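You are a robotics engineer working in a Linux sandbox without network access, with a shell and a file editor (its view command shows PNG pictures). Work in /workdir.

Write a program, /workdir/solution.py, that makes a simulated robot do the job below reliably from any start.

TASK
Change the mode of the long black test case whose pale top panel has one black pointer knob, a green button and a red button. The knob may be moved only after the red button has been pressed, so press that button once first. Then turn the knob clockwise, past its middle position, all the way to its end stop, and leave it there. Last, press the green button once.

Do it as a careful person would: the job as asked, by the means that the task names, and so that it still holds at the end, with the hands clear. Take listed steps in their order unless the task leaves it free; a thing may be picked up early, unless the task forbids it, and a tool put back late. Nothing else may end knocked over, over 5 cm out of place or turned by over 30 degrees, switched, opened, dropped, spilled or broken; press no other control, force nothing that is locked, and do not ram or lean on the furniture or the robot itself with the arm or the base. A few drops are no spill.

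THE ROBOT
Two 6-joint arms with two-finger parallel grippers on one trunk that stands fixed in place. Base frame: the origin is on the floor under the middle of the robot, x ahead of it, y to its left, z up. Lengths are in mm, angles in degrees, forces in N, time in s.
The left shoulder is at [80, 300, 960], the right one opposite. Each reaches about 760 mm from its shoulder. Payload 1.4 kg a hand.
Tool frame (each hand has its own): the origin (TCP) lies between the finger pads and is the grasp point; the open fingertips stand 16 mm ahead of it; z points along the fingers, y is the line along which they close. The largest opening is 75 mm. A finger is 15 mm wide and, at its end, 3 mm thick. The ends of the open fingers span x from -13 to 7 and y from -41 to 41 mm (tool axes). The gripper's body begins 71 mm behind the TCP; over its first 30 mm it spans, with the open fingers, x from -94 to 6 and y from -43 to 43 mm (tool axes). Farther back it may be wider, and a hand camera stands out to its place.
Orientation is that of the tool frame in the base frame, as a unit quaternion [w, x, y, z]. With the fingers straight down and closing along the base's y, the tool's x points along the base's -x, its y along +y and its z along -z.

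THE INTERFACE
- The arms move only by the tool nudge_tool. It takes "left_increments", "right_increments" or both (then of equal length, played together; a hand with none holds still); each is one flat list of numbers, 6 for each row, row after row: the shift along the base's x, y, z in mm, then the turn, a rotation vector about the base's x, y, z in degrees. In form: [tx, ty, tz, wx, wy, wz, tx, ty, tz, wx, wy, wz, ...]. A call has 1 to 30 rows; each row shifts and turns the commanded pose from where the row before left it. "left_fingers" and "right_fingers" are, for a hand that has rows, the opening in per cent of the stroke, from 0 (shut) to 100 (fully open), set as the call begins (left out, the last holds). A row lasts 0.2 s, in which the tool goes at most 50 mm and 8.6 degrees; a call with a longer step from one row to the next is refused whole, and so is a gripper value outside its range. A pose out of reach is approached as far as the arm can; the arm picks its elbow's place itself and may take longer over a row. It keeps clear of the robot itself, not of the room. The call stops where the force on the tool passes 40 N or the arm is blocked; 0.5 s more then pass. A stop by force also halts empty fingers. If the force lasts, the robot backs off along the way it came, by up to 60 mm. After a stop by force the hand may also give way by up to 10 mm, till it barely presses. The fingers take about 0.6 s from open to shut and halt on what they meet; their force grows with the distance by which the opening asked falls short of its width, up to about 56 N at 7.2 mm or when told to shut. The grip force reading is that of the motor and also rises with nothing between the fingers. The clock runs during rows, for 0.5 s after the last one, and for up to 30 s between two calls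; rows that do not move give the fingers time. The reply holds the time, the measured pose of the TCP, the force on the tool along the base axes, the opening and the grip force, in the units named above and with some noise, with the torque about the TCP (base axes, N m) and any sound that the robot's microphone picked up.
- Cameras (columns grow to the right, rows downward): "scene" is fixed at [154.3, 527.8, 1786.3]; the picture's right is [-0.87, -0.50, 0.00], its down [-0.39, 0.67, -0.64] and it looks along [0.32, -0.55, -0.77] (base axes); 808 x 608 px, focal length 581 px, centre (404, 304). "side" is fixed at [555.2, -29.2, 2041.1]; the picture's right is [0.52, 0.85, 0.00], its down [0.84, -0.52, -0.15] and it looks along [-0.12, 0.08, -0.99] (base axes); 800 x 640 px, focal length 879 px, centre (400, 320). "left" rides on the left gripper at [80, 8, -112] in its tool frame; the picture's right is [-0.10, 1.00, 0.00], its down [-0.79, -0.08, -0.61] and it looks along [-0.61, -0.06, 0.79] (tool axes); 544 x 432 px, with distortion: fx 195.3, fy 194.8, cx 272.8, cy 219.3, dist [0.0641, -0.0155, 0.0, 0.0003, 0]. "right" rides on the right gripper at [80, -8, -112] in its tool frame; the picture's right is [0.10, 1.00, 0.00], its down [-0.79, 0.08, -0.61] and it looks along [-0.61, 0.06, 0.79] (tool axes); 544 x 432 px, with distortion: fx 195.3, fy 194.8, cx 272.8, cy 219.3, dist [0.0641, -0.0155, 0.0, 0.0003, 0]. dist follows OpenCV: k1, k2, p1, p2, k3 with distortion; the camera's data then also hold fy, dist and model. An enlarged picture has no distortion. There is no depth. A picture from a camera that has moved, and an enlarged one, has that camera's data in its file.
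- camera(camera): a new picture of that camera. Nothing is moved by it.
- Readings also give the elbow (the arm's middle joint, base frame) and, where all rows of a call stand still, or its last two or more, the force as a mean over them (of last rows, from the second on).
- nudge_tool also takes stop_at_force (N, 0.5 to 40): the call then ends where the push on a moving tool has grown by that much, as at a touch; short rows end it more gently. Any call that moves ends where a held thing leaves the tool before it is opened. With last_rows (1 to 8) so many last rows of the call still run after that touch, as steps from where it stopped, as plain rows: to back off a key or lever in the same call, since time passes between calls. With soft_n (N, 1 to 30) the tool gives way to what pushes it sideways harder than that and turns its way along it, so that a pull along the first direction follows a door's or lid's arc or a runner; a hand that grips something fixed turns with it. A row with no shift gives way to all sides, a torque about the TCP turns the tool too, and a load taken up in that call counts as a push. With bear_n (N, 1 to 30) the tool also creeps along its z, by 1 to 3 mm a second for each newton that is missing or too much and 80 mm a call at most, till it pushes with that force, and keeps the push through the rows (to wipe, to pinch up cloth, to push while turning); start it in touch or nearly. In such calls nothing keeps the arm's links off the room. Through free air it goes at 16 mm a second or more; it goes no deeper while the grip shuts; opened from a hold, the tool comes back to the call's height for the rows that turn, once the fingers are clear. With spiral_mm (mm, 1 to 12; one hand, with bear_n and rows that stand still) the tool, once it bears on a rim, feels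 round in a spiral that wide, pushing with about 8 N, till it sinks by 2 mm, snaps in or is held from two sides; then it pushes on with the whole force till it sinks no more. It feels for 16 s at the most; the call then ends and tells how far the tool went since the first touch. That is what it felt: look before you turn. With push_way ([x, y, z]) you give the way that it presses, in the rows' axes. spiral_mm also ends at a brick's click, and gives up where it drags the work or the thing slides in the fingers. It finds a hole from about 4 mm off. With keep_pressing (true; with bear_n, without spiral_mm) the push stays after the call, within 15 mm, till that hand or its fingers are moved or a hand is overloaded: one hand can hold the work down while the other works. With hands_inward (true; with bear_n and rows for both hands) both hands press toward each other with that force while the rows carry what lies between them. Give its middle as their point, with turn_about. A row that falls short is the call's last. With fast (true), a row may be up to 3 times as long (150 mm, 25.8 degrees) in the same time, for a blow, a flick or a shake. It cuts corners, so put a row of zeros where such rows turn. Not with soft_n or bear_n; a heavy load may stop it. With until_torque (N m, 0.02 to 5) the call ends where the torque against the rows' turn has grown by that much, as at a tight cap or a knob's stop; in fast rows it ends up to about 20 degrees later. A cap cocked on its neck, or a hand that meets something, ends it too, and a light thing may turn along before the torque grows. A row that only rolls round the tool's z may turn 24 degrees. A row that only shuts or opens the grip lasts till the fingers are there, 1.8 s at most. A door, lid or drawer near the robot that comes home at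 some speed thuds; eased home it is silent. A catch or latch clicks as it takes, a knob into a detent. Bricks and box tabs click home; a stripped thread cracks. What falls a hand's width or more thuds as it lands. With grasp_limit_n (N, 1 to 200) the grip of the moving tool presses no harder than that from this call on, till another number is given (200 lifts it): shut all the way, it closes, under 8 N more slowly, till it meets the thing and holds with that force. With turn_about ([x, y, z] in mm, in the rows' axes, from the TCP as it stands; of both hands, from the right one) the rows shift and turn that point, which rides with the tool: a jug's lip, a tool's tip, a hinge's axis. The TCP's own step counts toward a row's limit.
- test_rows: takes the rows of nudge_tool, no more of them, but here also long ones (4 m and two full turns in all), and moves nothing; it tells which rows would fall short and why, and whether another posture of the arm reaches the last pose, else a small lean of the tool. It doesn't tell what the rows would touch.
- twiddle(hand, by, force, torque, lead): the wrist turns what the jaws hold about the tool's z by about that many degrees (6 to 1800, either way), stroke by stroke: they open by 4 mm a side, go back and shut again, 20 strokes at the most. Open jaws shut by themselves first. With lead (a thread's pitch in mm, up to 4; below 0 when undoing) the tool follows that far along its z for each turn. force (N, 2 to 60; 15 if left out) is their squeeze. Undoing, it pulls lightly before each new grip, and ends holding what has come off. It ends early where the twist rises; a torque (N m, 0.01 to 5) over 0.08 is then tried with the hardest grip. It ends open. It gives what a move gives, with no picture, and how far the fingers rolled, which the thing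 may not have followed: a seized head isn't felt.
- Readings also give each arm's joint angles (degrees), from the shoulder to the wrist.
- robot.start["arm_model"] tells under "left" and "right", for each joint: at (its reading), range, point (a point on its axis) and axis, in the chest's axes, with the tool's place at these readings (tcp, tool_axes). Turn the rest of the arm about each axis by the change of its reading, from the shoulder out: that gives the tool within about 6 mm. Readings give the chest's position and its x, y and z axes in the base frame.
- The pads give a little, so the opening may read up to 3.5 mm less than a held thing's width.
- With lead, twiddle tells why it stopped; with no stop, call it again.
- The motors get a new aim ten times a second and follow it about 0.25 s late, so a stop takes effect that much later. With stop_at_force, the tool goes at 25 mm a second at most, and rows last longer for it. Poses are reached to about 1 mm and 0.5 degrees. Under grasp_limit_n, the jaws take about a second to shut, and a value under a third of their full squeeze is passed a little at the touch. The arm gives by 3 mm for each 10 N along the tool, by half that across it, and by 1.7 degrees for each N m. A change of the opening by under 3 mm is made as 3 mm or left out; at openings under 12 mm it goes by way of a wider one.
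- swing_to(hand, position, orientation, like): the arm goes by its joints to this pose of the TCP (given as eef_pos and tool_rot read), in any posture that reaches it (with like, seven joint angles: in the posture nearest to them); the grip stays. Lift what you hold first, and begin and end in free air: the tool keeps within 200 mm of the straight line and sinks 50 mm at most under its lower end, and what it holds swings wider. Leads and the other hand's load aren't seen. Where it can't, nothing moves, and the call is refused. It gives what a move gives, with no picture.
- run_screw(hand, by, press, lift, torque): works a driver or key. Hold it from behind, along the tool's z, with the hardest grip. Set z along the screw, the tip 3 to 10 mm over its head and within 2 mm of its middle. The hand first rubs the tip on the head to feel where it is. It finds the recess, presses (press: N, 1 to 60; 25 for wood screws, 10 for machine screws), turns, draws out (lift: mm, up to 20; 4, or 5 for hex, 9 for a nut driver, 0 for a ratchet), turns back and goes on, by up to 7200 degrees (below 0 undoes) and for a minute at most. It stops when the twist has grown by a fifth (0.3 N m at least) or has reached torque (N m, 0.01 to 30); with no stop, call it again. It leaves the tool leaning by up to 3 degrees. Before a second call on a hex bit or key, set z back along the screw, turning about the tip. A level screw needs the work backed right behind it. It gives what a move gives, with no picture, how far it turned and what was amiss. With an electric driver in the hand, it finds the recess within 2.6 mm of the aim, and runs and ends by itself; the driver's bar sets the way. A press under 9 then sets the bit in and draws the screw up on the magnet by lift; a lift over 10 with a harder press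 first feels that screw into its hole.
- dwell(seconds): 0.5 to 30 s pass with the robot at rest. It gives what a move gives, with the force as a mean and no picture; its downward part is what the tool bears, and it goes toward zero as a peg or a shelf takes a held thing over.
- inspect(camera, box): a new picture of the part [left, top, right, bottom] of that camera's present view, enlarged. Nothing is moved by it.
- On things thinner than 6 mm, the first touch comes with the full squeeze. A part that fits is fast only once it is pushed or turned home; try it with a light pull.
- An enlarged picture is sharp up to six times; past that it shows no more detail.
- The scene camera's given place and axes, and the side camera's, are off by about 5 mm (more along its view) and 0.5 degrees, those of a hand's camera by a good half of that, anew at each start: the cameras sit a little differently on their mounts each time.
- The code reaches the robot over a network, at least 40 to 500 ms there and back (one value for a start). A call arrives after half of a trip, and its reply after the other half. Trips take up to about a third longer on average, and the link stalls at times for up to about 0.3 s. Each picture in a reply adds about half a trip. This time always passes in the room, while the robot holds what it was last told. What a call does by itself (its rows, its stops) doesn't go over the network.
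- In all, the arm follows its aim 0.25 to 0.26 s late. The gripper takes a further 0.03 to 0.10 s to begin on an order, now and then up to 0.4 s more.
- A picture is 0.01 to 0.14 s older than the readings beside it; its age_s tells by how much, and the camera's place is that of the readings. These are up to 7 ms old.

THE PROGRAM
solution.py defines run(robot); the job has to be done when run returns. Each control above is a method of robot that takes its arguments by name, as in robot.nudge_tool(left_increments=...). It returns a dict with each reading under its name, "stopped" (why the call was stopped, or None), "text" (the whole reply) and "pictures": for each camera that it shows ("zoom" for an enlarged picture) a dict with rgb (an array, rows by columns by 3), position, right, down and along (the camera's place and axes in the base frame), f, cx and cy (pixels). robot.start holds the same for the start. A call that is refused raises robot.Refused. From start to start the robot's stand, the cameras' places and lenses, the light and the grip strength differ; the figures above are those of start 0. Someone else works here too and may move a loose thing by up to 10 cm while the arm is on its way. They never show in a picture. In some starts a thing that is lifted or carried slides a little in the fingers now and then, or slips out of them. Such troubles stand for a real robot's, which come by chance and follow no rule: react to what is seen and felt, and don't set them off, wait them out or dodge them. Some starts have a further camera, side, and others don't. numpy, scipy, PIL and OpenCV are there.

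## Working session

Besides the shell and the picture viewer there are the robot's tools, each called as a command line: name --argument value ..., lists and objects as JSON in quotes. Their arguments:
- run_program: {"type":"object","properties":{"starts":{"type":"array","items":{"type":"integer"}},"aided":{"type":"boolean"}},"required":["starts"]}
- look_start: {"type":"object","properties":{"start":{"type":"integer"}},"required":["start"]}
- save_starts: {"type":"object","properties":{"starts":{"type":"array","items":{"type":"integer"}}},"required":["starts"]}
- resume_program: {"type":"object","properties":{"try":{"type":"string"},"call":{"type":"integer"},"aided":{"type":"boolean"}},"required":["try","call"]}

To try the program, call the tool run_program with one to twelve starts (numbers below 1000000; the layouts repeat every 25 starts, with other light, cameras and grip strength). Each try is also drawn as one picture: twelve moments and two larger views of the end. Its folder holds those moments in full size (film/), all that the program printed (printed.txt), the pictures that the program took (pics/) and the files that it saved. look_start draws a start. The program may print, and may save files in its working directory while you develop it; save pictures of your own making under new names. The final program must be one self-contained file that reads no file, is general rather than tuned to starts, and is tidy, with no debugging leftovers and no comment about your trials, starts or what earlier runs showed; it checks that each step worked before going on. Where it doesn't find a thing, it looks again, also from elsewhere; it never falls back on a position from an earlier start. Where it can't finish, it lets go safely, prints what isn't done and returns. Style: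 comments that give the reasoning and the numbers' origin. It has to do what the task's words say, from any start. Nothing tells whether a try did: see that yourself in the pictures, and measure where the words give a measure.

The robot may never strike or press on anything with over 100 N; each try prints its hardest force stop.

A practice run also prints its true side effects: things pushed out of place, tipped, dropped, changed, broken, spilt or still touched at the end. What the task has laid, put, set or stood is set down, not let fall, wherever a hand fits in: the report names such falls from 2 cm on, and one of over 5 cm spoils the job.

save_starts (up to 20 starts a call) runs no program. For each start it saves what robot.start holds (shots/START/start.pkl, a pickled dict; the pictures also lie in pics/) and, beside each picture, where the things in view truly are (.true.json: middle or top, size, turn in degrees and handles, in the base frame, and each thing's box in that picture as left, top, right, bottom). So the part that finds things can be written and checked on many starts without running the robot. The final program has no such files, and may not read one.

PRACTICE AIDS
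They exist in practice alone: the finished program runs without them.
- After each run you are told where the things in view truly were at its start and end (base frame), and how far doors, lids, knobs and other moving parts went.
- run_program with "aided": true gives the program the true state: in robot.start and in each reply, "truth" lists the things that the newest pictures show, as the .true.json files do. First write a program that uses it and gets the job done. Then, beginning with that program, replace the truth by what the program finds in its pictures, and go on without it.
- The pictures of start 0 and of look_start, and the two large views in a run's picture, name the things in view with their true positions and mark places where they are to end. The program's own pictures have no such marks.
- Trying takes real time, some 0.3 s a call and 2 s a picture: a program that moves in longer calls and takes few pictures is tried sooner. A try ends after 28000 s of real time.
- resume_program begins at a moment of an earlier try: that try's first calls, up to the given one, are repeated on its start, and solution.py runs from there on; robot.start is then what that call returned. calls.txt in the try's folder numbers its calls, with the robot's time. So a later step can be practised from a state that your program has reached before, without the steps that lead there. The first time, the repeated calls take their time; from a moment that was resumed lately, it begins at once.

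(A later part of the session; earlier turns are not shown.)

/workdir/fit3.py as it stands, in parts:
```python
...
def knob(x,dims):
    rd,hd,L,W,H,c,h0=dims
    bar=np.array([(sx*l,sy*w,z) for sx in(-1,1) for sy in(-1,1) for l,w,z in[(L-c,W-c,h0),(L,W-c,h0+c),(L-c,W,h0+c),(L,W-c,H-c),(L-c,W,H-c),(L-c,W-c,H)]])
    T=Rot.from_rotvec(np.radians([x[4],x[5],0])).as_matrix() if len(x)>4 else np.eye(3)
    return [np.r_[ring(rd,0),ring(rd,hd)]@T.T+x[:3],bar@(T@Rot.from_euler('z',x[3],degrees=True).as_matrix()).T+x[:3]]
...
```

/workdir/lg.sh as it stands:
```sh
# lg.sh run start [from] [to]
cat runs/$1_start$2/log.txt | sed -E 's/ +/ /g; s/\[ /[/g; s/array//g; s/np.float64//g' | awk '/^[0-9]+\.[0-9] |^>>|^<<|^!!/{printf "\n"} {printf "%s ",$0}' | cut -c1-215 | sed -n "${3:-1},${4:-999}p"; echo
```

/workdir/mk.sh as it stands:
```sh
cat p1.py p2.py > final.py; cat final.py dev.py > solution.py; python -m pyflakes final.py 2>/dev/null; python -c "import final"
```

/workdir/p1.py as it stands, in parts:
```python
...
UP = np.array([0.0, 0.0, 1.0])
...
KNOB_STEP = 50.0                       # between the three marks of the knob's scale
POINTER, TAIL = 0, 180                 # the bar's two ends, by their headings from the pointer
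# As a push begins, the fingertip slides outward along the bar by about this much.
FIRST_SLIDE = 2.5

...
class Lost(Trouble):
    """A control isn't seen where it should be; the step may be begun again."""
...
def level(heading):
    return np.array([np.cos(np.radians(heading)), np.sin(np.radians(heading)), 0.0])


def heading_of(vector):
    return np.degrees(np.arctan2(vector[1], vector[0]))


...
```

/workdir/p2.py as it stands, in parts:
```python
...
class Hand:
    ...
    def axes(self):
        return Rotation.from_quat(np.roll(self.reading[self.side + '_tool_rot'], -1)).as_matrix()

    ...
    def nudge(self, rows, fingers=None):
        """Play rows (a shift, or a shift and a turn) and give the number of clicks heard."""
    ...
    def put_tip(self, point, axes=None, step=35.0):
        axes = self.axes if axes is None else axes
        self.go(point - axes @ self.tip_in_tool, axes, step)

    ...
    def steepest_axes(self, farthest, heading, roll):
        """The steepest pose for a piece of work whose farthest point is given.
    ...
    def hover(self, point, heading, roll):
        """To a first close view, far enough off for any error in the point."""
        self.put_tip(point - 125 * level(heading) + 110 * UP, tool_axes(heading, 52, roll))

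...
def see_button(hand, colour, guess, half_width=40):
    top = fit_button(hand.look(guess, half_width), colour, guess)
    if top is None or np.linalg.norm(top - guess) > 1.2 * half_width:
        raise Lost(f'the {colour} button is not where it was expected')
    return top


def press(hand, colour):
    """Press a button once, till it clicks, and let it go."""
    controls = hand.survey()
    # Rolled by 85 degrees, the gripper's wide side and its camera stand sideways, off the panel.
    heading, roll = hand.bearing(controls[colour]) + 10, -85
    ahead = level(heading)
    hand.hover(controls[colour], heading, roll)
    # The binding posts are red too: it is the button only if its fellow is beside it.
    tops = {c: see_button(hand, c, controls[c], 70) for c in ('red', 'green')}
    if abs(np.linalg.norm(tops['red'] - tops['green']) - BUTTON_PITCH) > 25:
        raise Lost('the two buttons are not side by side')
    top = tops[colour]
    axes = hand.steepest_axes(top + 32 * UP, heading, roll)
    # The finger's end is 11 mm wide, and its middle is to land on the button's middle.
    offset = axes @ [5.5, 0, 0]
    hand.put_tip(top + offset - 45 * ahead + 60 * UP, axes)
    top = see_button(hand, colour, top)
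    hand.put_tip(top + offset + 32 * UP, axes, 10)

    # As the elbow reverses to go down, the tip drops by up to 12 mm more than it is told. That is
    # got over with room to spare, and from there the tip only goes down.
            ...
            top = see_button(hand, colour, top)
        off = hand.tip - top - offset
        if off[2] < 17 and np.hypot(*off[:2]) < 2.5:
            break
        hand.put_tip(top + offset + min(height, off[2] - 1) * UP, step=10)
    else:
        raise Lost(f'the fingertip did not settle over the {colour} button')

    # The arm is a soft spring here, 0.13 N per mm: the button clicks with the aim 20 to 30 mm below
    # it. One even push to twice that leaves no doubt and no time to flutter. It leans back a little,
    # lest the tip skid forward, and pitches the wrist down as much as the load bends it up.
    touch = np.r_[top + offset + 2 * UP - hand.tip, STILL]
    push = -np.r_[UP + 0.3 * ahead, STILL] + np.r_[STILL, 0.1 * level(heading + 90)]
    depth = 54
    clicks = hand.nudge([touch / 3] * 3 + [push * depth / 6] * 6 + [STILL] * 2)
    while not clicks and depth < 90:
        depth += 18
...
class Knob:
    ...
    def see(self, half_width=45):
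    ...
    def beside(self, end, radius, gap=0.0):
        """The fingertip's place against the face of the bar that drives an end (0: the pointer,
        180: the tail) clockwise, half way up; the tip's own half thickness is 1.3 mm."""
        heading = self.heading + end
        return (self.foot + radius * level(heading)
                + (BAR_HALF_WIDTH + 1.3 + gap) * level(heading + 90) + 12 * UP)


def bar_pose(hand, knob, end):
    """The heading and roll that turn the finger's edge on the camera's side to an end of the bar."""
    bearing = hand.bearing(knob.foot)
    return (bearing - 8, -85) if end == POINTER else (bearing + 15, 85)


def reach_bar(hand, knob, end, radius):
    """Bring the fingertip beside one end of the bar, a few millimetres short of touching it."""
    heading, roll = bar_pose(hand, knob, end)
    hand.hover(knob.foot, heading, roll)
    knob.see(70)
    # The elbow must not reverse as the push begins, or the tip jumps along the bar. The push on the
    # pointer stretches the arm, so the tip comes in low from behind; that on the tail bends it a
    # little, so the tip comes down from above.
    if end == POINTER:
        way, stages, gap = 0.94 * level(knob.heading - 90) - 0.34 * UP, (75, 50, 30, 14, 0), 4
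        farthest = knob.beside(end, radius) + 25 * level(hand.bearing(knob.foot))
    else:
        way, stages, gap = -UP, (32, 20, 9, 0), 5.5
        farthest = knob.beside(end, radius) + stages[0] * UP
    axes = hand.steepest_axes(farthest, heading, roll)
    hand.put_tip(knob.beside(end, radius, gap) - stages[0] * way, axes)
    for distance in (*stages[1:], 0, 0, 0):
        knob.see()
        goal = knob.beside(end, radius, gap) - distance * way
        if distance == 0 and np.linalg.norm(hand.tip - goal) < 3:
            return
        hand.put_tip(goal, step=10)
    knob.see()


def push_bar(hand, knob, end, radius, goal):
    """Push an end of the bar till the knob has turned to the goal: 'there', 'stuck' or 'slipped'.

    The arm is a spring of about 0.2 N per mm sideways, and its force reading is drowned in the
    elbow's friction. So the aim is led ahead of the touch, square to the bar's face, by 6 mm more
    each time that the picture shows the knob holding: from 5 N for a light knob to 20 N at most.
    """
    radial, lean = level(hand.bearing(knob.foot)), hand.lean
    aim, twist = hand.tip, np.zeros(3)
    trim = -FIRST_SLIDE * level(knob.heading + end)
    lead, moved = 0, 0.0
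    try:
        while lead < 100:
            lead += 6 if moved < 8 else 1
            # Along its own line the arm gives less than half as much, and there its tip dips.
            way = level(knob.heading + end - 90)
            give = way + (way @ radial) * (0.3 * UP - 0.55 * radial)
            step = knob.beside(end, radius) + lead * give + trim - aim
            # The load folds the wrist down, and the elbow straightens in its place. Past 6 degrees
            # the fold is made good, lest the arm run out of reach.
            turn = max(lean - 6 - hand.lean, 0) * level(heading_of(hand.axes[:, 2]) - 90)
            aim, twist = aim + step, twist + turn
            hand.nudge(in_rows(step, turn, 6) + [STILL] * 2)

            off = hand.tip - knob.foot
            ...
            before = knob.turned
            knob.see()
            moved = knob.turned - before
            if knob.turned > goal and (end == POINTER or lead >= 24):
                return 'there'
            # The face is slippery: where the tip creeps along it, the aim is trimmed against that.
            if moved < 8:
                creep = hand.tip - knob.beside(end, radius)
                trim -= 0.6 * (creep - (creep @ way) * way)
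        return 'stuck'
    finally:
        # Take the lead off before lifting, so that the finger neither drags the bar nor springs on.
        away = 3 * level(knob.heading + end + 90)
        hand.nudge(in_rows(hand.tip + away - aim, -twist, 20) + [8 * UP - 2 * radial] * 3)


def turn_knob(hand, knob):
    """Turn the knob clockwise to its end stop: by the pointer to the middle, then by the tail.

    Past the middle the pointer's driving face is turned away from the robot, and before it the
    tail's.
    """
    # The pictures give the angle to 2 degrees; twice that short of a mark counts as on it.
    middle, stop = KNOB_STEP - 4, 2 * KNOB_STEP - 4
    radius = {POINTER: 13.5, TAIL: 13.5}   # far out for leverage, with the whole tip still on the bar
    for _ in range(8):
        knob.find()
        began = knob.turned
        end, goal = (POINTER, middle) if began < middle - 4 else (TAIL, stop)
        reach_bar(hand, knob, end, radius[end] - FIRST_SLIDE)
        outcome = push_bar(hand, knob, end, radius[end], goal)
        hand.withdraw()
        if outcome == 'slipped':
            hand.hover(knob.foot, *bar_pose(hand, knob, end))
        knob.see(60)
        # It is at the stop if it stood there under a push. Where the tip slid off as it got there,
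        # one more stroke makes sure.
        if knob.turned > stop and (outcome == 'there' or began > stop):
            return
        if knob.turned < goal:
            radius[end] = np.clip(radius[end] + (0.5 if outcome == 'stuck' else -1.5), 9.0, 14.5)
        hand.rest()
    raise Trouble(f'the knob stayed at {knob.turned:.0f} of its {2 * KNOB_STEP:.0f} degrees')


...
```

```bash
cd /workdir && sh lg.sh 015 3 | awk '/>> press red/{c++} c==1' | sed -n 4,14p;  sh lg.sh 015 3 | awk '/>> press green/{c++} c==1' | sed -n 4,14p; for r in 013 014 015; do for d in runs/${r}_start*; do s=${d#*start}; sh lg.sh $r $s | awk '/>> press/{p=1} />> turn_knob/{p=0} p' | grep -E " r d \[-?[0-9]\.[0-9]* -?[0-9]\.[0-9]* -([5-9]|1[0-9])\." | sed "s/^/$r $s /" | cut -c1-95; done; done
```

```text
18.4 r d [160.9 108.1 -46.1] got [156.2 107.3 -48.3] F [-3.7, -1.4, -6.2] el 65.2   B#5 red [578.3 -75.8 1070.7] moved [-1. 3.1 -26.9] off [-109.1 -68.3 136.9]  B#6 green [582.3 -10.8 1069.7] moved [2.1 8.1 -27.9] o
>> steepest_axes 33.06723279438642 -85 
<< steepest_axes lean 48 
20.4 r d [71.9 44.3 -75.9] got [70.4 43.6 -73.8] F [-1.1, -2.7, -1.2] el 66.6   B#7 red [581.2 -79.2 1077.6] moved [2.9 -3.4 6.9] off [-41.6 -21.3 56. ] 
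22.5 r d [41.6 21.4 -23.9] got [40.4 20.8 -25.5] F [-5.2, -3.5, -3.2] el 57.8   B#8 red [582. -78.3 1080.1] moved [0.8 0.9 2.5] off [-2. -1.4 28. ] 
23.6 r d [2. 1.4 -8. ] got [3.7 2.3 -1.2] F [-1.3, -2.0, 0.4] el 58.3   B#9 red [581.9 -78. 1080.2] moved [-0.1 0.3 0. ] off [1.8 0.6 26.7] 
24.9 r d [-1.8 -0.6 -13.7] got [2.9 0.8 -21.7] F [9.3, 3.9, 5.8] el 63.3  
25.8 r d [-4.7 -1.4 -1. ] got [-3.6 -0.8 -0.2] F [8.3, 2.2, 3.7] el 65.4  
28.6 r d [-14.7 -9.4 -56.8] got [2.1 -2.4 -5.9] F [3.1, 2.5, 6.3] el 75.9 ['heard: click'] 
30.3 r d [5.2 3.4 84. ] got [-14.2 -4.7 32.7] F [-3.5, -2.2, -2.9] el 61.4  
31.9 r d [-76.9 -31.3 61. ] got [-73.3 -29.6 62.1] F [3.9, 0.3, 2.3] el 63.6  
137.4 r d [172. 154.1 -45. ] got [165.3 153.6 -45.4] F [-2.4, -2.7, -3.2] el 58.9   B#52 red [573.3 -82.4 1073.9] moved [-6.6 -3.2 -22.1] off [-97.5 -12.5 133.9]  B#53 green [580.4 -14. 1067.2] moved [-0.4 5. -28.8]
>> steepest_axes 38.346658151859735 -85 
<< steepest_axes lean 48 
139.3 r d [70.1 53.4 -79.6] got [71.2 52.8 -79.4] F [-7.5, -5.2, -7.4] el 54.9   B#54 green [581.5 -18.9 1077. ] moved [1.2 -4.9 9.7] off [-34.6 -23.2 51.4] 
141.2 r d [34.5 23.2 -19.5] got [32.4 21.3 -20. ] F [-5.9, -3.4, -3.6] el 44.0   B#55 green [581.6 -18.9 1080.6] moved [0.1 -0. 3.6] off [-2.3 -1.9 27.8] 
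142.3 r d [2.3 1.9 -7.8] got [3.3 3.2 0.2] F [0.3, 0.0, 1.5] el 44.7   B#56 green [581.5 -19.3 1080.5] moved [-0.2 -0.4 -0.1] off [1.1 1.7 28.1] 
143.6 r d [-1.1 -1.7 -15.1] got [2.3 0.9 -23. ] F [6.4, 2.7, 4.3] el 53.1 ['heard: click'] 
144.5 r d [-3.5 -2.6 -1. ] got [-2.3 -1.1 -0.3] F [8.9, 4.9, 5.8] el 55.6  
147.3 r d [-13.9 -11.5 -56.8] got [1. -3.8 -5.8] F [2.6, 2.1, 7.1] el 68.8 ['heard: click'] 
149.0 r d [4.9 3.8 84. ] got [-14.4 -7.5 34.5] F [-7.5, -2.9, -6.5] el 51.3  
150.6 r d [-73.8 -38. 61. ] got [-68.6 -35.4 57. ] F [7.1, 3.7, 7.2] el 56.8  
013 0 22.6 r d [-1.4 1.4 -11.3] got [2.3 3.7 -23.1] F [7.5, 3.8, 3.9] el 52.8  
013 1 22.6 r d [-4.3 0.2 -13.2] got [-2.3 2.1 -22.2] F [7.4, 4.0, 4.7] el 57.4   B#9 red [530.3
013 1 114.5 r d [-4.1 -0.8 -15.1] got [-0.1 2. -26. ] F [9.4, 6.8, 6.1] el 60.1  
013 16 25.1 r d [1.3 -2.2 -12.5] got [3.2 1.1 -24.2] F [6.0, 4.4, 4.6] el 57.4  
013 16 118.4 r d [-2.9 -4.1 -14.5] got [0.4 -0.4 -23.3] F [8.5, 6.3, 5.6] el 54.1   B#44 green 
013 23 23.6 r d [-0.4 -2.5 -10.4] got [4.7 1.9 -18.9] F [6.9, 3.5, 5.7] el 60.7   B#9 red [527.
013 23 267.3 r d [1.7 -0.9 -12.7] got [5. 4.3 -26.1] F [7.5, 4.7, 4.8] el 56.0  
013 3 23.7 r d [-1.6 -1. -10.6] got [0.8 0.7 -22.3] F [6.0, 1.9, 2.9] el 60.7  
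013 4 24.2 r d [-1.4 -1.7 -11.1] got [2.4 1.8 -20.7] F [4.9, 3.6, 3.2] el 62.6   B#9 red [538.6
013 4 129.3 r d [-1.3 -0. -13.2] got [2.8 3. -24.4] F [6.8, 4.7, 3.9] el 45.9  
013 4 133.5 r d [2.5 -1.2 -5.8] got [1.7 -0.3 -4.1] F [3.5, 2.1, 3.0] el 48.8   B#52 green [538
014 0 22.8 r d [-0.1 0.6 -10.2] got [4.1 2.4 -17.2] F [8.2, 3.3, 5.4] el 52.9   B#9 red [578.1 
014 0 153.9 r d [-2.2 0.5 -14.5] got [1.3 3.5 -25.7] F [7.7, 3.9, 4.7] el 54.3  
014 23 24.4 r d [-1.6 -3.3 -9.6] got [3.4 0.1 -17.3] F [8.5, 5.0, 6.5] el 61.0   B#9 red [527.8
014 23 141.4 r d [-1.2 -6.9 -12.9] got [1.7 -5.3 -23.2] F [6.5, 5.0, 5.0] el 56.0  
014 3 23.7 r d [-1.6 0.2 -11.9] got [1.9 2.9 -19.9] F [10.4, 3.1, 5.7] el 60.0   B#9 red [583.3
014 3 142.4 r d [1.2 -3.5 -11.5] got [3.7 -0.1 -19.3] F [11.5, 7.1, 6.4] el 47.7   B#58 green [
014 3 143.7 r d [2.5 8.1 -8.5] got [2.1 4.5 -2. ] F [6.9, 3.6, 4.5] el 49.0   B#59 green [583.2
014 4 23.9 r d [-0.7 -0.3 -9.5] got [2.3 2.8 -13.5] F [5.1, 3.4, 4.7] el 60.4   B#9 red [538.6 
014 4 120.9 r d [-3.3 -5.8 -13.9] got [-2.9 -3.5 -25.4] F [6.3, 4.1, 3.8] el 49.0  
015 0 21.9 r d [-0.1 2.2 -10.1] got [4.8 5. -18.4] F [3.9, 1.1, 2.4] el 52.0   B#9 red [577.9 -
015 0 182.2 r d [-2.4 0.8 -14.3] got [2.1 4.2 -28.4] F [7.6, 4.6, 4.8] el 53.4  
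015 23 22.8 r d [-1.4 -2. -12.3] got [4.5 2.2 -23. ] F [3.8, 1.8, 2.6] el 61.8  
015 23 147.0 r d [1.9 -2.8 -10.4] got [5.5 0.8 -22.4] F [6.0, 4.2, 3.4] el 55.5  
015 3 23.6 r d [2. 1.4 -8. ] got [3.7 2.3 -1.2] F [-1.3, -2.0, 0.4] el 58.3   B#9 red [581.9 -7
015 3 24.9 r d [-1.8 -0.6 -13.7] got [2.9 0.8 -21.7] F [9.3, 3.9, 5.8] el 63.3  
015 3 142.3 r d [2.3 1.9 -7.8] got [3.3 3.2 0.2] F [0.3, 0.0, 1.5] el 44.7   B#56 green [581.5 
015 3 143.6 r d [-1.1 -1.7 -15.1] got [2.3 0.9 -23. ] F [6.4, 2.7, 4.3] el 53.1 ['heard: click'
015 33 32.2 r d [0.1 2.2 -11.4] got [3.9 4.2 -13. ] F [5.9, 2.5, 4.7] el 68.8   B#9 red [536.9 
015 33 139.2 r d [-3. 4.5 -12.7] got [0.3 6.9 -20. ] F [7.5, 4.7, 5.5] el 58.7   B#39 green [53
015 34 21.4 r d [-2.6 -1.9 -14.1] got [-0.9 -0.4 -26.8] F [7.3, 2.8, 3.3] el 53.0  
015 34 97.6 r d [1.2 -0.6 -12.9] got [4.9 3.1 -26.3] F [11.4, 6.7, 5.3] el 51.0  
015 35 25.6 r d [-2.3 -2.5 -9.4] got [0.4 -0.1 -18.3] F [7.1, 4.9, 5.1] el 53.8   B#9 red [523.
015 35 140.3 r d [-1.3 -3.1 -15.7] got [1.7 0.8 -24.4] F [5.9, 4.5, 4.4] el 57.8   B#51 green [
```

```bash
cd /workdir && sh lg.sh 015 0 | awk '/>> push_bar 0 13.5/{c++} c==1' | sed -n '7,28p' | cut -c1-170; for s in 0 3 35; do echo; sh lg.sh 015 $s | awk '/>> push_bar 180/{c++} c==1' | grep -B5 -m1 "<< push_bar" | cut -c1-170; done;  sh lg.sh 015 23 | awk '/>> push_bar 0/{c++} c==1' | grep -B5 -m1 "<< push_bar" | cut -c1-170;  sh lg.sh 015 23 | awk '/>> push_bar 180/{c++} c==1' | grep -B5 -m1 "<< push_bar" | cut -c1-200
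```

```text
51.2 l d [2. -3.2 2.6] got [0.4 -0.4 -0. ] F [-10.5, 5.6, -4.9] el 47.5   K#22 turned 1.5 true 1.6 u 12.3 n 7.4 z 10.4 [590. 112.1 1104.2] 
52.5 l d [2.2 -3.5 2.5] got [0.4 -0.4 0.1] F [-10.6, 5.8, -2.8] el 44.0   K#23 turned 2.1 true 2.1 u 12.1 n 7.3 z 10.3 [590.2 111.9 1104.4] 
53.9 l d [2.2 -3.2 2.8] got [0.5 -0.3 -0. ] F [-12.4, 7.5, -4.1] el 40.9   K#24 turned 2.4 true 2.5 u 12.1 n 7.2 z 10.5 [590.6 111.7 1104.1] 
55.3 l d [2.4 -3.1 2.3] got [15.9 -14. 18. ] F [-1.8, 1.2, -0.1] el 37.9  
56.7 l d [-7.9 16.9 20.8] got [-4.7 1.3 31.4] F [1.8, -0.9, 1.6] el 28.2  
<< push_bar slipped 
58.3 l d [-78.9 25.9 61. ] got [-76.1 26.2 53.9] F [7.3, -0.7, 6.4] el 35.9  
59.2 l d [-49.2 30.7 -3.7] got [-51.6 30.8 -5.3] F [4.5, -0.6, 4.3] el 57.7   K#25 turned 23.5 true 23.6 u -85.0 n 99.2 z 102.7 [595.6 113.9 1109.9] 
62.4 l d [-166.5 77.9 46. ] got [-166.4 83.2 41.2] F [-1.1, 0.5, -4.3] el 59.9  
>> survey 
<< survey {'red': ([583.2, -78.7, 1092.9]), 'green': ([583.2, -18.2, 1092.9]), 'knob': ([593.1, 121.3, 1082.9]), 'row': (90.0280992491094)} 
>> reach_bar 0 9.5 
65.9 l d [167.2 -72.1 -67.7] got [166.1 -73.4 -60.1] F [-4.4, -1.0, -6.1] el 69.1   K#26 turned 23.3 true 23.6 u -77.2 n 109.8 z 84.2 [592.9 111.3 1109.5] 
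>> steepest_axes -26.536826317484564 -85 
<< steepest_axes lean 52 
67.4 l d [90.8 9.7 -46.6] got [88.8 4. -46.1] F [-8.0, 0.4, -6.1] el 59.5   K#27 turned 23.2 true 23.6 u 6.4 n 70.3 z 43.2 [589.4 116.8 1104.3] 
68.5 l d [8.1 -10.2 -14.2] got [8. -6.6 -7.6] F [-0.4, 1.0, 2.5] el 60.7   K#28 turned 23.5 true 23.6 u 12.5 n 62.5 z 36.3 [588.4 114.7 1103.6] 
70.0 l d [6.9 -22.8 -14.1] got [7.1 -22.5 -15.6] F [-0.4, 1.5, 1.4] el 63.6   K#29 turned 23.5 true 23.6 u 10.3 n 39.0 z 19.9 [587.7 114.5 1104.4] 
71.2 l d [5.4 -14.2 -3.2] got [4.2 -13.8 -10.6] F [-5.7, 1.6, -3.2] el 63.1   K#30 turned 24.0 true 23.6 u 8.5 n 24.8 z 8.9 [587.6 114.4 1104.8] 
72.5 l d [6.6 -12.5 3.1] got [9.1 -13.1 7.5] F [-8.1, 2.9, -4.7] el 58.9   K#31 turned 23.6 true 23.6 u 10.5 n 9.4 z 17.1 [588.7 114.6 1104.2] 
73.7 l d [-1.5 0.8 -5.1] got [-0.1 0.5 -8.7] F [2.9, 0.1, 2.9] el 60.4   K#32 turned 24.0 true 23.6 u 11.5 n 9.3 z 7.5 [587.6 114.8 1105.1] 
74.7 l d [-2.4 0.5 4.5] got [-0.5 0.4 -0.2] F [-1.1, 0.1, -1.1] el 60.4   K#33 turned 24.0 true 23.6 u 10.8 n 9.4 z 6.7 [587.8 115.4 1105.6] 

137.4 l d [1.7 7.8 1.7] got [-0.1 1.2 0.2] F [2.9, -10.7, 2.3] el 72.4   K#64 turned 63.1 true 64.1 u -10.8 n -6.6 z 11.9 [587.1 120.7 1100.7] 
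139.1 l d [1.2 7.2 0.5] got [0.3 0.8 -0.1] F [2.1, -11.4, 2.6] el 72.7   K#65 turned 64.7 true 65.6 u -10.8 n -6.8 z 11.6 [587.5 121.3 1101. ] 
140.7 l d [1.4 7. 0.9] got [0.1 1.1 0.2] F [1.9, -12.1, 2.7] el 73.2   K#66 turned 66.8 true 67.8 u -10.6 n -6.8 z 11.6 [587.5 122. 1101.3] 
142.4 l d [1.3 7.1 1.3] got [7.6 73. 2.7] F [5.1, -1.1, 2.3] el 73.4 ['heard: click'] 
143.8 l d [-5.4 0.3 25.6] got [-6.6 1.2 25.3] F [-5.5, 2.8, -5.5] el 67.8  
<< push_bar slipped 

94.7 l d [1.9 8.2 1.8] got [-1.3 0.9 0.4] F [3.0, -9.1, 0.8] el 71.6   K#38 turned 60.4 true 61.7 u -11.8 n -6.7 z 11.7 [592.5 118.7 1097.6] 
96.5 l d [1.2 7.3 0.9] got [-0.1 1.2 0.4] F [3.9, -10.3, 2.1] el 71.9   K#39 turned 62.0 true 63.6 u -12.0 n -6.4 z 12.2 [592.6 119. 1097.5] 
98.3 l d [1.6 6.6 0.1] got [-0.3 2.4 0.1] F [3.3, -10.8, 2.7] el 72.3   K#40 turned 73.4 true 74.7 u -11.8 n -7.0 z 11.9 [592.8 119.4 1097.9] 
100.2 l d [5.2 2.6 3.9] got [6.8 60.6 6.2] F [-1.0, 1.7, -2.5] el 70.8 ['heard: click'] 
101.6 l d [-5.3 1.5 25.9] got [-8.2 3.4 32. ] F [-4.3, 3.4, -4.0] el 63.7  
<< push_bar slipped 

86.6 l d [-1.3 6. 0.8] got [-0.2 0.3 0.2] F [3.9, -5.9, 2.7] el 76.7   K#32 turned 50.9 true 52.0 u -10.1 n -6.5 z 10.5 [545.6 171.6 1080.5] 
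88.7 l d [-1.1 6.4 0.8] got [-0.3 0.2 0.4] F [5.1, -7.5, 1.0] el 77.1   K#33 turned 52.4 true 53.6 u -10.0 n -6.6 z 10.7 [545.4 171.6 1080.7] 
90.7 l d [-1.1 6.4 0.8] got [-1. 1.1 0.3] F [4.4, -7.4, 1.4] el 78.1   K#34 turned 56.2 true 57.2 u -10.6 n -6.5 z 11.0 [545.3 171.8 1080.7] 
92.8 l d [0.1 7.1 1.1] got [-2.4 35.7 2.1] F [2.8, -0.6, 0.7] el 79.2 ['heard: click'] 
94.3 l d [-4.4 -7.1 22.1] got [-6.2 -2.2 30.1] F [-3.3, 2.5, -3.8] el 72.3  
<< push_bar slipped 
58.2 l d [2.9 -2. 2.4] got [0.1 0.1 0.3] F [-10.5, 6.3, -4.4] el 58.8   K#23 turned 2.6 true 2.0 u 10.5 n 6.5 z 10.7 [537.1 112. 1089.6] 
59.7 l d [2.6 -2. 2.5] got [0.3 0.1 -0. ] F [-11.9, 5.5, -4.0] el 56.6   K#24 turned 3.0 true 2.3 u 10.6 n 6.8 z 10.6 [537.5 111.9 1089.8] 
61.3 l d [2.9 -2.2 2.6] got [6.3 -0.9 2.7] F [-6.2, 5.5, -1.2] el 55.7   K#25 turned 30.4 true 29.6 u 11.0 n 8.7 z 12.7 [538.6 111.5 1090.3] 
63.7 l d [-8.2 -23.5 -4.3] got [13.7 -42. 10.7] F [3.2, -0.2, 2.6] el 57.8  
65.2 l d [-2.7 6. 20. ] got [-4.6 4.4 26.7] F [-9.0, 1.1, -7.0] el 48.9  
<< push_bar slipped 
123.0 l d [0.8 6.6 -1.4] got [-0.4 4.7 -0.4] F [0.9, -10.6, 3.2] el 75.5   K#52 turned 70.4 true 70.7 u -9.9 n -7.9 z 13.5 [541.2 127.3 1098.3] 
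124.8 l d [7. 5.2 4.3] got [0.8 1.1 -0.3] F [-7.3, -6.1, -3.3] el 74.5   K#53 turned 72.6 true 72.8 u -9.6 n -7.7 z 13.4 [541.7 127.8 1098.1] 
126.6 l d [1.5 7.1 -0.3] got [0.2 0.5 -0.2] F [-6.9, -8.3, -1.7] el 74.5   K#54 turned 73.6 true 73.9 u -9.9 n -7.7 z 13.7 [542.3 128. 1097.6] 
128.5 l d [1.4 6.6 -1.1] got [0.8 5.2 -0.8] F [-2.6, -10.1, 2.3] el 74.6 ['heard: click']  K#55 turned 99.9 true 100.0 u -9.3 n -7.7 z 13.7 [542.6 128. 1096.8] 
130.9 l d [-16.5 -60.7 30.2] got [-9.9 2.4 31.8] F [-4.1, 4.1, -5.2] el 59.2  
<< push_bar there 
```

```bash
cd /workdir && sh lg.sh 015 0 | awk '/>> reach_bar 0 9.5/{c++} c==1' | sed -n '9,34p' | cut -c1-170; sh lg.sh 015 23 | awk '/>> reach_bar 0 9.5/{c++} c==1' | sed -n '2,20p' | cut -c1-170
```

```text
72.5 l d [6.6 -12.5 3.1] got [9.1 -13.1 7.5] F [-8.1, 2.9, -4.7] el 58.9   K#31 turned 23.6 true 23.6 u 10.5 n 9.4 z 17.1 [588.7 114.6 1104.2] 
73.7 l d [-1.5 0.8 -5.1] got [-0.1 0.5 -8.7] F [2.9, 0.1, 2.9] el 60.4   K#32 turned 24.0 true 23.6 u 11.5 n 9.3 z 7.5 [587.6 114.8 1105.1] 
74.7 l d [-2.4 0.5 4.5] got [-0.5 0.4 -0.2] F [-1.1, 0.1, -1.1] el 60.4   K#33 turned 24.0 true 23.6 u 10.8 n 9.4 z 6.7 [587.8 115.4 1105.6] 
75.8 l d [-1.7 0.6 5.3] got [-2.1 0.3 4.9] F [-2.6, 1.3, -2.9] el 59.2   K#34 turned 23.7 true 23.6 u 8.5 n 11.0 z 12.1 [588.5 115.1 1105.2] 
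>> push_bar 0 12.0 46.0 
77.5 l d [2.9 -8.3 1.2] got [0.5 -5.8 12.6] F [-5.9, 0.5, -3.7] el 57.1  
78.9 l d [-9.3 7.2 35.4] got [-8.9 4.4 33.9] F [-1.3, 0.7, -0.9] el 44.7  
<< push_bar slipped 
80.6 l d [-79.2 24.8 61. ] got [-75.3 24.1 55.2] F [3.0, -0.8, 2.8] el 46.6  
81.6 l d [-30.5 21.2 -3.7] got [-32. 21.4 -5.6] F [4.8, -0.4, 4.3] el 57.7   K#35 turned 23.3 true 23.6 u -84.8 n 103.2 z 103.5 [595.8 113.7 1109.9] 
84.8 l d [-165. 74.8 45.2] got [-167.6 79.7 41.9] F [-0.8, -2.9, -2.6] el 58.7  
>> survey 
<< survey {'red': ([583.2, -78.7, 1093. ]), 'green': ([583.3, -18.3, 1093. ]), 'knob': ([593. , 121.3, 1083. ]), 'row': (90.03428153177042)} 
>> reach_bar 0 8.0 
88.2 l d [169.8 -71.7 -69.1] got [167.4 -73.7 -59.6] F [0.5, 0.5, 2.0] el 69.0   K#36 turned 23.4 true 23.6 u -79.0 n 109.9 z 85.9 [593. 111. 1109.8] 
>> steepest_axes -26.536773941257152 -85 
<< steepest_axes lean 52 
89.7 l d [91.2 9.6 -48.3] got [89.3 6.7 -50.4] F [-8.7, -1.2, -7.0] el 60.4   K#37 turned 23.3 true 23.6 u 6.1 n 72.2 z 40.9 [589.4 117.3 1104.4] 
91.0 l d [7.9 -12.3 -11.9] got [8.9 -10.4 -7.2] F [3.9, 2.0, 3.8] el 60.6   K#38 turned 23.4 true 23.6 u 12.2 n 61.1 z 33.5 [588. 114.4 1104.5] 
92.3 l d [5.3 -21.9 -11.3] got [5.5 -22.3 -10.3] F [0.7, -1.2, 2.7] el 62.6   K#39 turned 23.7 true 23.6 u 8.0 n 38.5 z 23.3 [587.9 114.4 1104.5] 
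93.7 l d [5.9 -13.3 -6.5] got [5.3 -12.9 -10. ] F [1.7, -0.2, 2.8] el 62.7   K#40 turned 23.9 true 23.6 u 7.7 n 25.1 z 12.4 [587.8 113.8 1105.3] 
94.9 l d [6.1 -13.1 -0.4] got [7.7 -13.2 -0.6] F [-7.0, 1.6, -4.0] el 60.2   K#41 turned 23.8 true 23.6 u 8.7 n 9.4 z 12.8 [588.3 114.6 1104.3] 
>> push_bar 0 10.5 46.0 
96.6 l d [0.7 -7.5 0.4] got [1.7 -2.4 -1.3] F [-6.3, 3.5, -4.3] el 59.5   K#42 turned 23.8 true 23.6 u 9.4 n 7.1 z 11.3 [588.5 113.9 1104.5] 
98.0 l d [1. -5.2 1.8] got [1.1 -0.3 0.3] F [-2.9, 2.7, -1.2] el 58.0   K#43 turned 23.8 true 23.6 u 10.6 n 6.8 z 11.5 [588.4 113.5 1104.6] 
99.4 l d [0.2 -5.2 1.6] got [1.1 0.2 -1.7] F [-5.7, 3.8, -3.1] el 57.1   K#44 turned 24.1 true 23.6 u 12.1 n 7.0 z 9.9 [588.1 113. 1104.5] 
75.0 l d [131.3 -69.1 -60.9] got [124.5 -76.8 -50.6] F [-0.1, 0.0, 2.4] el 74.6   K#27 turned 30.6 true 30.5 u -86.7 n 93.4 z 112.9 [541.4 119.8 1086. ] 
>> steepest_axes -28.457389727037224 -85 
<< steepest_axes lean 48 
76.8 l d [95.9 18.1 -74.7] got [93.6 13.3 -78.1] F [-2.8, -0.4, 1.0] el 69.7   K#28 turned 31.1 true 30.5 u 11.5 n 78.2 z 37.4 [536.2 116.9 1083.4] 
78.4 l d [3.9 -20.3 -8.4] got [5.6 -17.4 -4.3] F [0.3, 0.4, 1.4] el 71.0   K#29 turned 30.9 true 30.5 u 12.8 n 62.2 z 32.0 [535.9 114.4 1084.5] 
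80.0 l d [3.8 -23.3 -9.8] got [3.4 -24.3 -6.9] F [1.6, 0.7, 1.3] el 72.6   K#30 turned 31.0 true 30.5 u 8.4 n 38.9 z 23.1 [536.3 113.7 1086.5] 
81.4 l d [5.5 -14. -6.3] got [6.2 -13.8 -8.5] F [-0.9, 0.8, 0.7] el 72.5   K#31 turned 31.1 true 30.5 u 10.4 n 24.2 z 13.3 [536.1 113.2 1087.8] 
82.8 l d [3.2 -13.1 -1.3] got [1. -12.5 -6.3] F [-4.4, 1.6, -3.0] el 72.4   K#32 turned 32.2 true 31.0 u 8.1 n 12.3 z 5.3 [535.5 112.9 1089.4] 
84.0 l d [1.8 -1.1 6.7] got [4.7 -1.1 9.5] F [-5.9, 2.0, -5.0] el 69.7   K#33 turned 31.7 true 31.0 u 11.1 n 9.8 z 15.7 [536.7 113.3 1088.5] 
85.1 l d [-1.8 0.4 -3.7] got [-0.4 -0.9 -1.7] F [3.1, 0.5, 2.9] el 70.2   K#34 turned 31.8 true 31.0 u 10.6 n 9.0 z 13.8 [536.4 113.3 1088.7] 
>> push_bar 0 12.0 46.0 
86.9 l d [-0.6 -7.5 -0.7] got [-0.7 -4.3 -4.8] F [2.9, 1.3, 3.0] el 70.8   K#35 turned 33.7 true 32.5 u 9.4 n 5.8 z 7.8 [535.7 112.6 1090. ] 
88.7 l d [0.7 -5.7 4.8] got [0.8 -2.4 4.3] F [-5.6, 2.6, -3.0] el 69.4 ['heard: click']  K#36 turned 48.9 true 48.7 u 7.4 n 5.5 z 12.9 [536.8 112.7 1089.2] 
90.5 l d [-5.5 11.7 19.4] got [-5.1 4.4 19.5] F [-5.2, -0.1, -4.3] el 65.2  
<< push_bar there 
92.1 l d [-78.4 27.2 61. ] got [-73.7 27.5 62.3] F [3.5, -1.7, 3.1] el 64.1   K#37 turned 49.7 true 48.7 u -76.0 n 28.0 z 95.1 [540.9 120.8 1088.8] 
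95.5 l d [-161.8 96.9 72.5] got [-163.5 107.1 64.7] F [0.5, -2.7, 1.2] el 60.5  
>> survey 
<< survey {'red': ([536.7, -81.1, 1095.9]), 'green': ([536.6, -20.4, 1095.9]), 'knob': ([545.4, 119. , 1085.9]), 'row': (90.36659844151549)} 
```

```bash
cd /workdir && python - <<'E'
s=open('p2.py').read()
# ---- buttons
a=s.index("    axes = hand.steepest_axes(top + 32 * UP"); b=s.index("    # The arm is a soft spring here, 0.13")
s=s[:a]+'''    axes = hand.steepest_axes(top + 42 * UP, heading, roll)
    # The finger's end is 11 mm wide, and its middle is to land on the button's middle.
    offset = axes @ [5.5, 0, 0]
    hand.put_tip(top + offset - 45 * ahead + 65 * UP, axes)
    top = see_button(hand, colour, top)
    hand.put_tip(top + offset + 42 * UP, axes, 10)

    # As the elbow reverses to go down, the tip drops by up to 14 mm more than it is told and swings
    # 6 mm beyond that. This is got over with room to spare. From there on the tip never goes ahead
    # by more than a fifth of what it sinks, so that the elbow keeps bending.
    shift = -12 * UP
    for _ in range(7):
        if hand.nudge([shift / 3] * 3):
            hand.nudge([15 * UP] * 2)
            return                     # it has been pressed, and once is all that is wanted
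        # From lower than this the finger hides too much of the cap, and the last view stands.
        if (hand.tip - top)[2] > 10:
            top = see_button(hand, colour, top)
        off = hand.tip - top - offset
        if off[2] < 18 and np.hypot(*off[:2]) < 3:
            break
        sink = np.clip(off[2] - 14, 1, 8)
        shift = np.r_[-off[:2], -sink]
        shift -= max(shift @ radial - sink / 5, 0) * radial
    else:
        raise Lost(f'the fingertip did not settle over the {colour} button')

'''+s[b:]
s=s.replace('''    ahead = level(heading)
    hand.hover''','''    ahead, radial = level(heading), level(hand.bearing(controls[colour]))
    hand.hover''')
# ---- knob
s=s.replace('''    bearing = hand.bearing(knob.foot)
    return (bearing - 8, -85) if end == POINTER else (bearing + 15, 85)
''','''    return (hand.bearing(knob.foot) - 8, -85) if end == POINTER else (knob.middle_mark - 20, 85)
''')
s=s.replace('''        way, stages, gap = 0.94 * level(knob.heading - 90) - 0.34 * UP, (75, 50, 30, 14, 0), 4
        farthest = knob.beside(end, radius) + 25 * level(hand.bearing(knob.foot))
    else:
        way, stages, gap = -UP, (32, 20, 9, 0), 5.5''','''        way, stages, gap = 0.94 * level(bearing - 20) - 0.34 * UP, (75, 50, 30, 14, 0), 4
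        farthest = knob.beside(end, radius) + 25 * level(bearing)
    else:
        way, stages, gap = -UP, (32, 20, 9, 0), 7''')
s=s.replace('''    heading, roll = bar_pose(hand, knob, end)
    hand.hover(knob.foot, heading, roll)
    knob.see(70)
''','''    heading, roll = bar_pose(hand, knob, end)
    hand.hover(knob.foot, heading, roll)
    knob.see(70)
    bearing = hand.bearing(knob.foot)
''')
s=s.replace('''            way = level(knob.heading + end - 90)
            give''','''            way = knob.heading + end - 90
            if end == TAIL:
                way = min(way, heading_of(hand.axes[:, 2]) + 90)
            way = level(way)
            give''')
s=s.replace("    trim = -FIRST_SLIDE * level(knob.heading + end)\n","    trim = -FIRST_SLIDE[end] * level(knob.heading + end)\n")
s=s.replace("radius[end] - FIRST_SLIDE)","radius[end] - FIRST_SLIDE[end])")
s=s.replace("radius = {POINTER: 13.5, TAIL: 13.5}","radius = {POINTER: 13.0, TAIL: 10.0}")
s=s.replace('''                trim -= 0.6 * (creep - (creep @ way) * way)
''','''                trim -= 0.6 * (creep - (creep @ way) * way)
            elif knob.turned % KNOB_STEP > 0.55 * KNOB_STEP:
                lead = min(lead, 24)   # past half way the next detent pulls, and a light push does
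''')
open('p2.py','w').write(s)
s=open('p1.py').read()
s=s.replace("FIRST_SLIDE = 2.5","FIRST_SLIDE = {POINTER: 2.0, TAIL: 0.0}")
open('p1.py','w').write(s)
E
sh mk.sh
```

```text
(no output)
```

run_program --starts '[0,3,23,35,36,37]' --aided true

```text
start 0: the program ran to its end; ended at 118 s after 115 calls; force stops 0; side effects: none; picture: runs/016_start0/film.png
truly, at the start (base frame, mm): loop injection set stop button middle [580.0, -80.0, 1097.0], slid to -0.0 (shut 0.0, open 3.0); loop injection set mode dial middle [590.0, 120.0, 1101.0], turned to 0.0 degrees (shut 0.0, open 100.0); loop injection set start button middle [580.0, -20.0, 1097.0], slid to -0.0 (shut 0.0, open 3.0); data card stand middle [400.0, -350.0, 944.0], turned -90.0 degrees; mica test capacitor middle [430.0, -650.0, 901.0], turned -90.0 degrees; mica test capacitor middle [500.0, -650.0, 901.0], turned -90.0 degrees; far console wide bay left door middle [369.0, 279.0, 470.0], turned to 0.0 degrees (shut 0.0, open 105.0)
truly, at the end (base frame, mm): loop injection set stop button middle [580.0, -80.0, 1097.0], slid to -0.0 (shut 0.0, open 3.0); loop injection set mode dial middle [590.0, 120.0, 1101.0], turned to 100.0 degrees (shut 0.0, open 100.0); loop injection set start button middle [580.0, -20.0, 1097.0], slid to -0.0 (shut 0.0, open 3.0); data card stand middle [400.0, -350.0, 944.0], turned -90.0 degrees
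truly, parts that move: loop injection set stop button slides from 0 (shut) to 3 (open) mm: -0 at the start, -0 to 3 on the way, -0 at the end; loop injection set mode dial turns from 0 (shut) to 100 (open) degrees: 0 at the start, 0 to 100 on the way, 100 at the end; loop injection set start button slides from 0 (shut) to 3 (open) mm: -0 at the start, -0 to 3 on the way, -0 at the end; far console wide bay left door turns from 0 (shut) to 105 (open) degrees: 0 at the start, 0 to 0 on the way, 0 at the end; loop injection set power switch turns from 0 (shut) to 50 (open) degrees: -0 at the start, -0 to -0 on the way, -0 at the end

start 3: the program ran to its end; ended at 126 s after 113 calls; force stops 0; side effects: none; picture: runs/016_start3/film.png
truly, at the start (base frame, mm): loop injection set stop button middle [580.0, -80.0, 1097.0], slid to -0.0 (shut 0.0, open 3.0); loop injection set mode dial middle [590.0, 120.0, 1101.0], turned to 0.0 degrees (shut 0.0, open 100.0); loop injection set start button middle [580.0, -20.0, 1097.0], slid to -0.0 (shut 0.0, open 3.0); data card stand middle [400.0, -350.0, 944.0], turned -90.0 degrees; mica test capacitor middle [430.0, -650.0, 901.0], turned -90.0 degrees; mica test capacitor middle [500.0, -650.0, 901.0], turned -90.0 degrees; far console wide bay left door middle [369.0, 279.0, 470.0], turned to 0.0 degrees (shut 0.0, open 105.0)
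truly, at the end (base frame, mm): loop injection set stop button middle [580.0, -80.0, 1097.0], slid to -0.0 (shut 0.0, open 3.0); loop injection set mode dial middle [590.0, 120.0, 1101.0], turned to 100.0 degrees (shut 0.0, open 100.0); loop injection set start button middle [580.0, -20.0, 1097.0], slid to -0.0 (shut 0.0, open 3.0); data card stand middle [400.0, -350.0, 944.0], turned -90.0 degrees
truly, parts that move: loop injection set stop button slides from 0 (shut) to 3 (open) mm: -0 at the start, -0 to 3 on the way, -0 at the end; loop injection set mode dial turns from 0 (shut) to 100 (open) degrees: 0 at the start, 0 to 100 on the way, 100 at the end; loop injection set start button slides from 0 (shut) to 3 (open) mm: -0 at the start, -0 to 3 on the way, -0 at the end; far console wide bay left door turns from 0 (shut) to 105 (open) degrees: 0 at the start, 0 to 0 on the way, 0 at the end; loop injection set power switch turns from 0 (shut) to 50 (open) degrees: -0 at the start, -0 to -0 on the way, -0 at the end

start 23: the program ran to its end; ended at 157 s after 148 calls; force stops 0; side effects: none; picture: runs/016_start23/film.png
truly, at the start (base frame, mm): loop injection set stop button middle [530.0, -80.0, 1097.0], slid to -0.0 (shut 0.0, open 3.0); loop injection set mode dial middle [540.0, 120.0, 1101.0], turned to 0.0 degrees (shut 0.0, open 100.0); loop injection set start button middle [530.0, -20.0, 1097.0], slid to -0.0 (shut 0.0, open 3.0); data card stand middle [350.0, -350.0, 944.0], turned -90.0 degrees; mica test capacitor middle [380.0, -650.0, 901.0], turned -90.0 degrees; mica test capacitor middle [450.0, -650.0, 901.0], turned -90.0 degrees; flight case lid middle [600.0, -600.0, 1110.0], turned -180.0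 degrees
truly, at the end (base frame, mm): loop injection set stop button middle [530.0, -80.0, 1097.0], slid to -0.0 (shut 0.0, open 3.0); loop injection set mode dial middle [540.0, 120.0, 1101.0], turned to 100.0 degrees (shut 0.0, open 100.0); loop injection set start button middle [530.0, -20.0, 1097.0], slid to -0.0 (shut 0.0, open 3.0); data card stand middle [350.0, -350.0, 944.0], turned -90.0 degrees; loop injection set middle [620.0, -80.0, 1007.0], turned -90.0 degrees; loop injection set power switch middle [715.0, -360.0, 1104.0], turned to -0.0 degrees (shut 0.0, open 50.0)
truly, parts that move: loop injection set stop button slides from 0 (shut) to 3 (open) mm: -0 at the start, -0 to 3 on the way, -0 at the end; loop injection set mode dial turns from 0 (shut) to 100 (open) degrees: 0 at the start, 0 to 100 on the way, 100 at the end; loop injection set start button slides from 0 (shut) to 3 (open) mm: -0 at the start, -0 to 3 on the way, -0 at the end; loop injection set power switch turns from 0 (shut) to 50 (open) degrees: -0 at the start, -0 to -0 on the way, -0 at the end

start 35: the program ran to its end; ended at 126 s after 101 calls; force stops 0; side effects: none; picture: runs/016_start35/film.png
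truly, at the start (base frame, mm): loop injection set stop button middle [530.0, -30.0, 1097.0], slid to -0.0 (shut 0.0, open 3.0); loop injection set mode dial middle [540.0, 170.0, 1101.0], turned to 0.0 degrees (shut 0.0, open 100.0); loop injection set start button middle [530.0, 30.0, 1097.0], slid to -0.0 (shut 0.0, open 3.0); data card stand middle [350.0, -300.0, 944.0], turned -90.0 degrees; mica test capacitor middle [380.0, -600.0, 901.0], turned -90.0 degrees; mica test capacitor middle [450.0, -600.0, 901.0], turned -90.0 degrees; flight case lid middle [600.0, -550.0, 1110.0], turned -180.0 degrees
truly, at the end (base frame, mm): loop injection set stop button middle [530.0, -30.0, 1097.0], slid to -0.0 (shut 0.0, open 3.0); loop injection set mode dial middle [540.0, 170.0, 1101.0], turned to 100.0 degrees (shut 0.0, open 100.0); loop injection set start button middle [530.0, 30.0, 1097.0], slid to -0.0 (shut 0.0, open 3.0); data card stand middle [350.0, -300.0, 944.0], turned -90.0 degrees; flight case lid middle [600.0, -550.0, 1110.0], turned -180.0 degrees; loop injection set power switch middle [715.0, -310.0, 1104.0], turned to -0.0 degrees (shut 0.0, open 50.0)
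truly, parts that move: loop injection set stop button slides from 0 (shut) to 3 (open) mm: -0 at the start, -0 to 3 on the way, -0 at the end; loop injection set mode dial turns from 0 (shut) to 100 (open) degrees: 0 at the start, 0 to 100 on the way, 100 at the end; loop injection set start button slides from 0 (shut) to 3 (open) mm: -0 at the start, -0 to 3 on the way, -0 at the end; loop injection set power switch turns from 0 (shut) to 50 (open) degrees: -0 at the start, -0 to -0 on the way, -0 at the end

start 36: the program ran to its end; ended at 117 s after 113 calls; force stops 0; side effects: none; picture: runs/016_start36/film.png
truly, at the start (base frame, mm): loop injection set stop button middle [530.0, -80.0, 1097.0], slid to -0.0 (shut 0.0, open 3.0); loop injection set mode dial middle [540.0, 120.0, 1101.0], turned to 0.0 degrees (shut 0.0, open 100.0); loop injection set start button middle [530.0, -20.0, 1097.0], slid to -0.0 (shut 0.0, open 3.0); data card stand middle [350.0, -350.0, 944.0], turned -90.0 degrees; mica test capacitor middle [380.0, -650.0, 901.0], turned -90.0 degrees; mica test capacitor middle [450.0, -650.0, 901.0], turned -90.0 degrees; flight case lid middle [600.0, -600.0, 1110.0], turned -180.0 degrees
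truly, at the end (base frame, mm): loop injection set stop button middle [530.0, -80.0, 1097.0], slid to -0.0 (shut 0.0, open 3.0); loop injection set mode dial middle [540.0, 120.0, 1101.0], turned to 100.0 degrees (shut 0.0, open 100.0); loop injection set start button middle [530.0, -20.0, 1097.0], slid to -0.0 (shut 0.0, open 3.0); data card stand middle [350.0, -350.0, 944.0], turned -90.0 degrees
truly, parts that move: loop injection set stop button slides from 0 (shut) to 3 (open) mm: -0 at the start, -0 to 3 on the way, -0 at the end; loop injection set mode dial turns from 0 (shut) to 100 (open) degrees: 0 at the start, 0 to 100 on the way, 100 at the end; loop injection set start button slides from 0 (shut) to 3 (open) mm: -0 at the start, -0 to 3 on the way, -0 at the end; loop injection set power switch turns from 0 (shut) to 50 (open) degrees: -0 at the start, -0 to -0 on the way, -0 at the end

start 37: the program ran to its end; ended at 138 s after 103 calls; force stops 0; side effects: none; picture: runs/016_start37/film.png
truly, at the start (base frame, mm): loop injection set stop button middle [530.0, -30.0, 1097.0], slid to -0.0 (shut 0.0, open 3.0); loop injection set mode dial middle [540.0, 170.0, 1101.0], turned to 0.0 degrees (shut 0.0, open 100.0); loop injection set start button middle [530.0, 30.0, 1097.0], slid to -0.0 (shut 0.0, open 3.0); data card stand middle [350.0, -300.0, 944.0], turned -90.0 degrees; mica test capacitor middle [380.0, -600.0, 901.0], turned -90.0 degrees; mica test capacitor middle [450.0, -600.0, 901.0], turned -90.0 degrees; flight case lid middle [600.0, -550.0, 1110.0], turned -180.0 degrees
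truly, at the end (base frame, mm): loop injection set stop button middle [530.0, -30.0, 1097.0], slid to -0.0 (shut 0.0, open 3.0); loop injection set mode dial middle [540.0, 170.0, 1101.0], turned to 100.0 degrees (shut 0.0, open 100.0); loop injection set start button middle [530.0, 30.0, 1097.0], slid to -0.0 (shut 0.0, open 3.0); data card stand middle [350.0, -300.0, 944.0], turned -90.0 degrees; flight case lid middle [600.0, -550.0, 1110.0], turned -180.0 degrees
truly, parts that move: loop injection set stop button slides from 0 (shut) to 3 (open) mm: -0 at the start, -0 to 3 on the way, -0 at the end; loop injection set mode dial turns from 0 (shut) to 100 (open) degrees: 0 at the start, 0 to 100 on the way, 100 at the end; loop injection set start button slides from 0 (shut) to 3 (open) mm: -0 at the start, -0 to 3 on the way, -0 at the end; loop injection set power switch turns from 0 (shut) to 50 (open) degrees: -0 at the start, -0 to -0 on the way, -0 at the end
```

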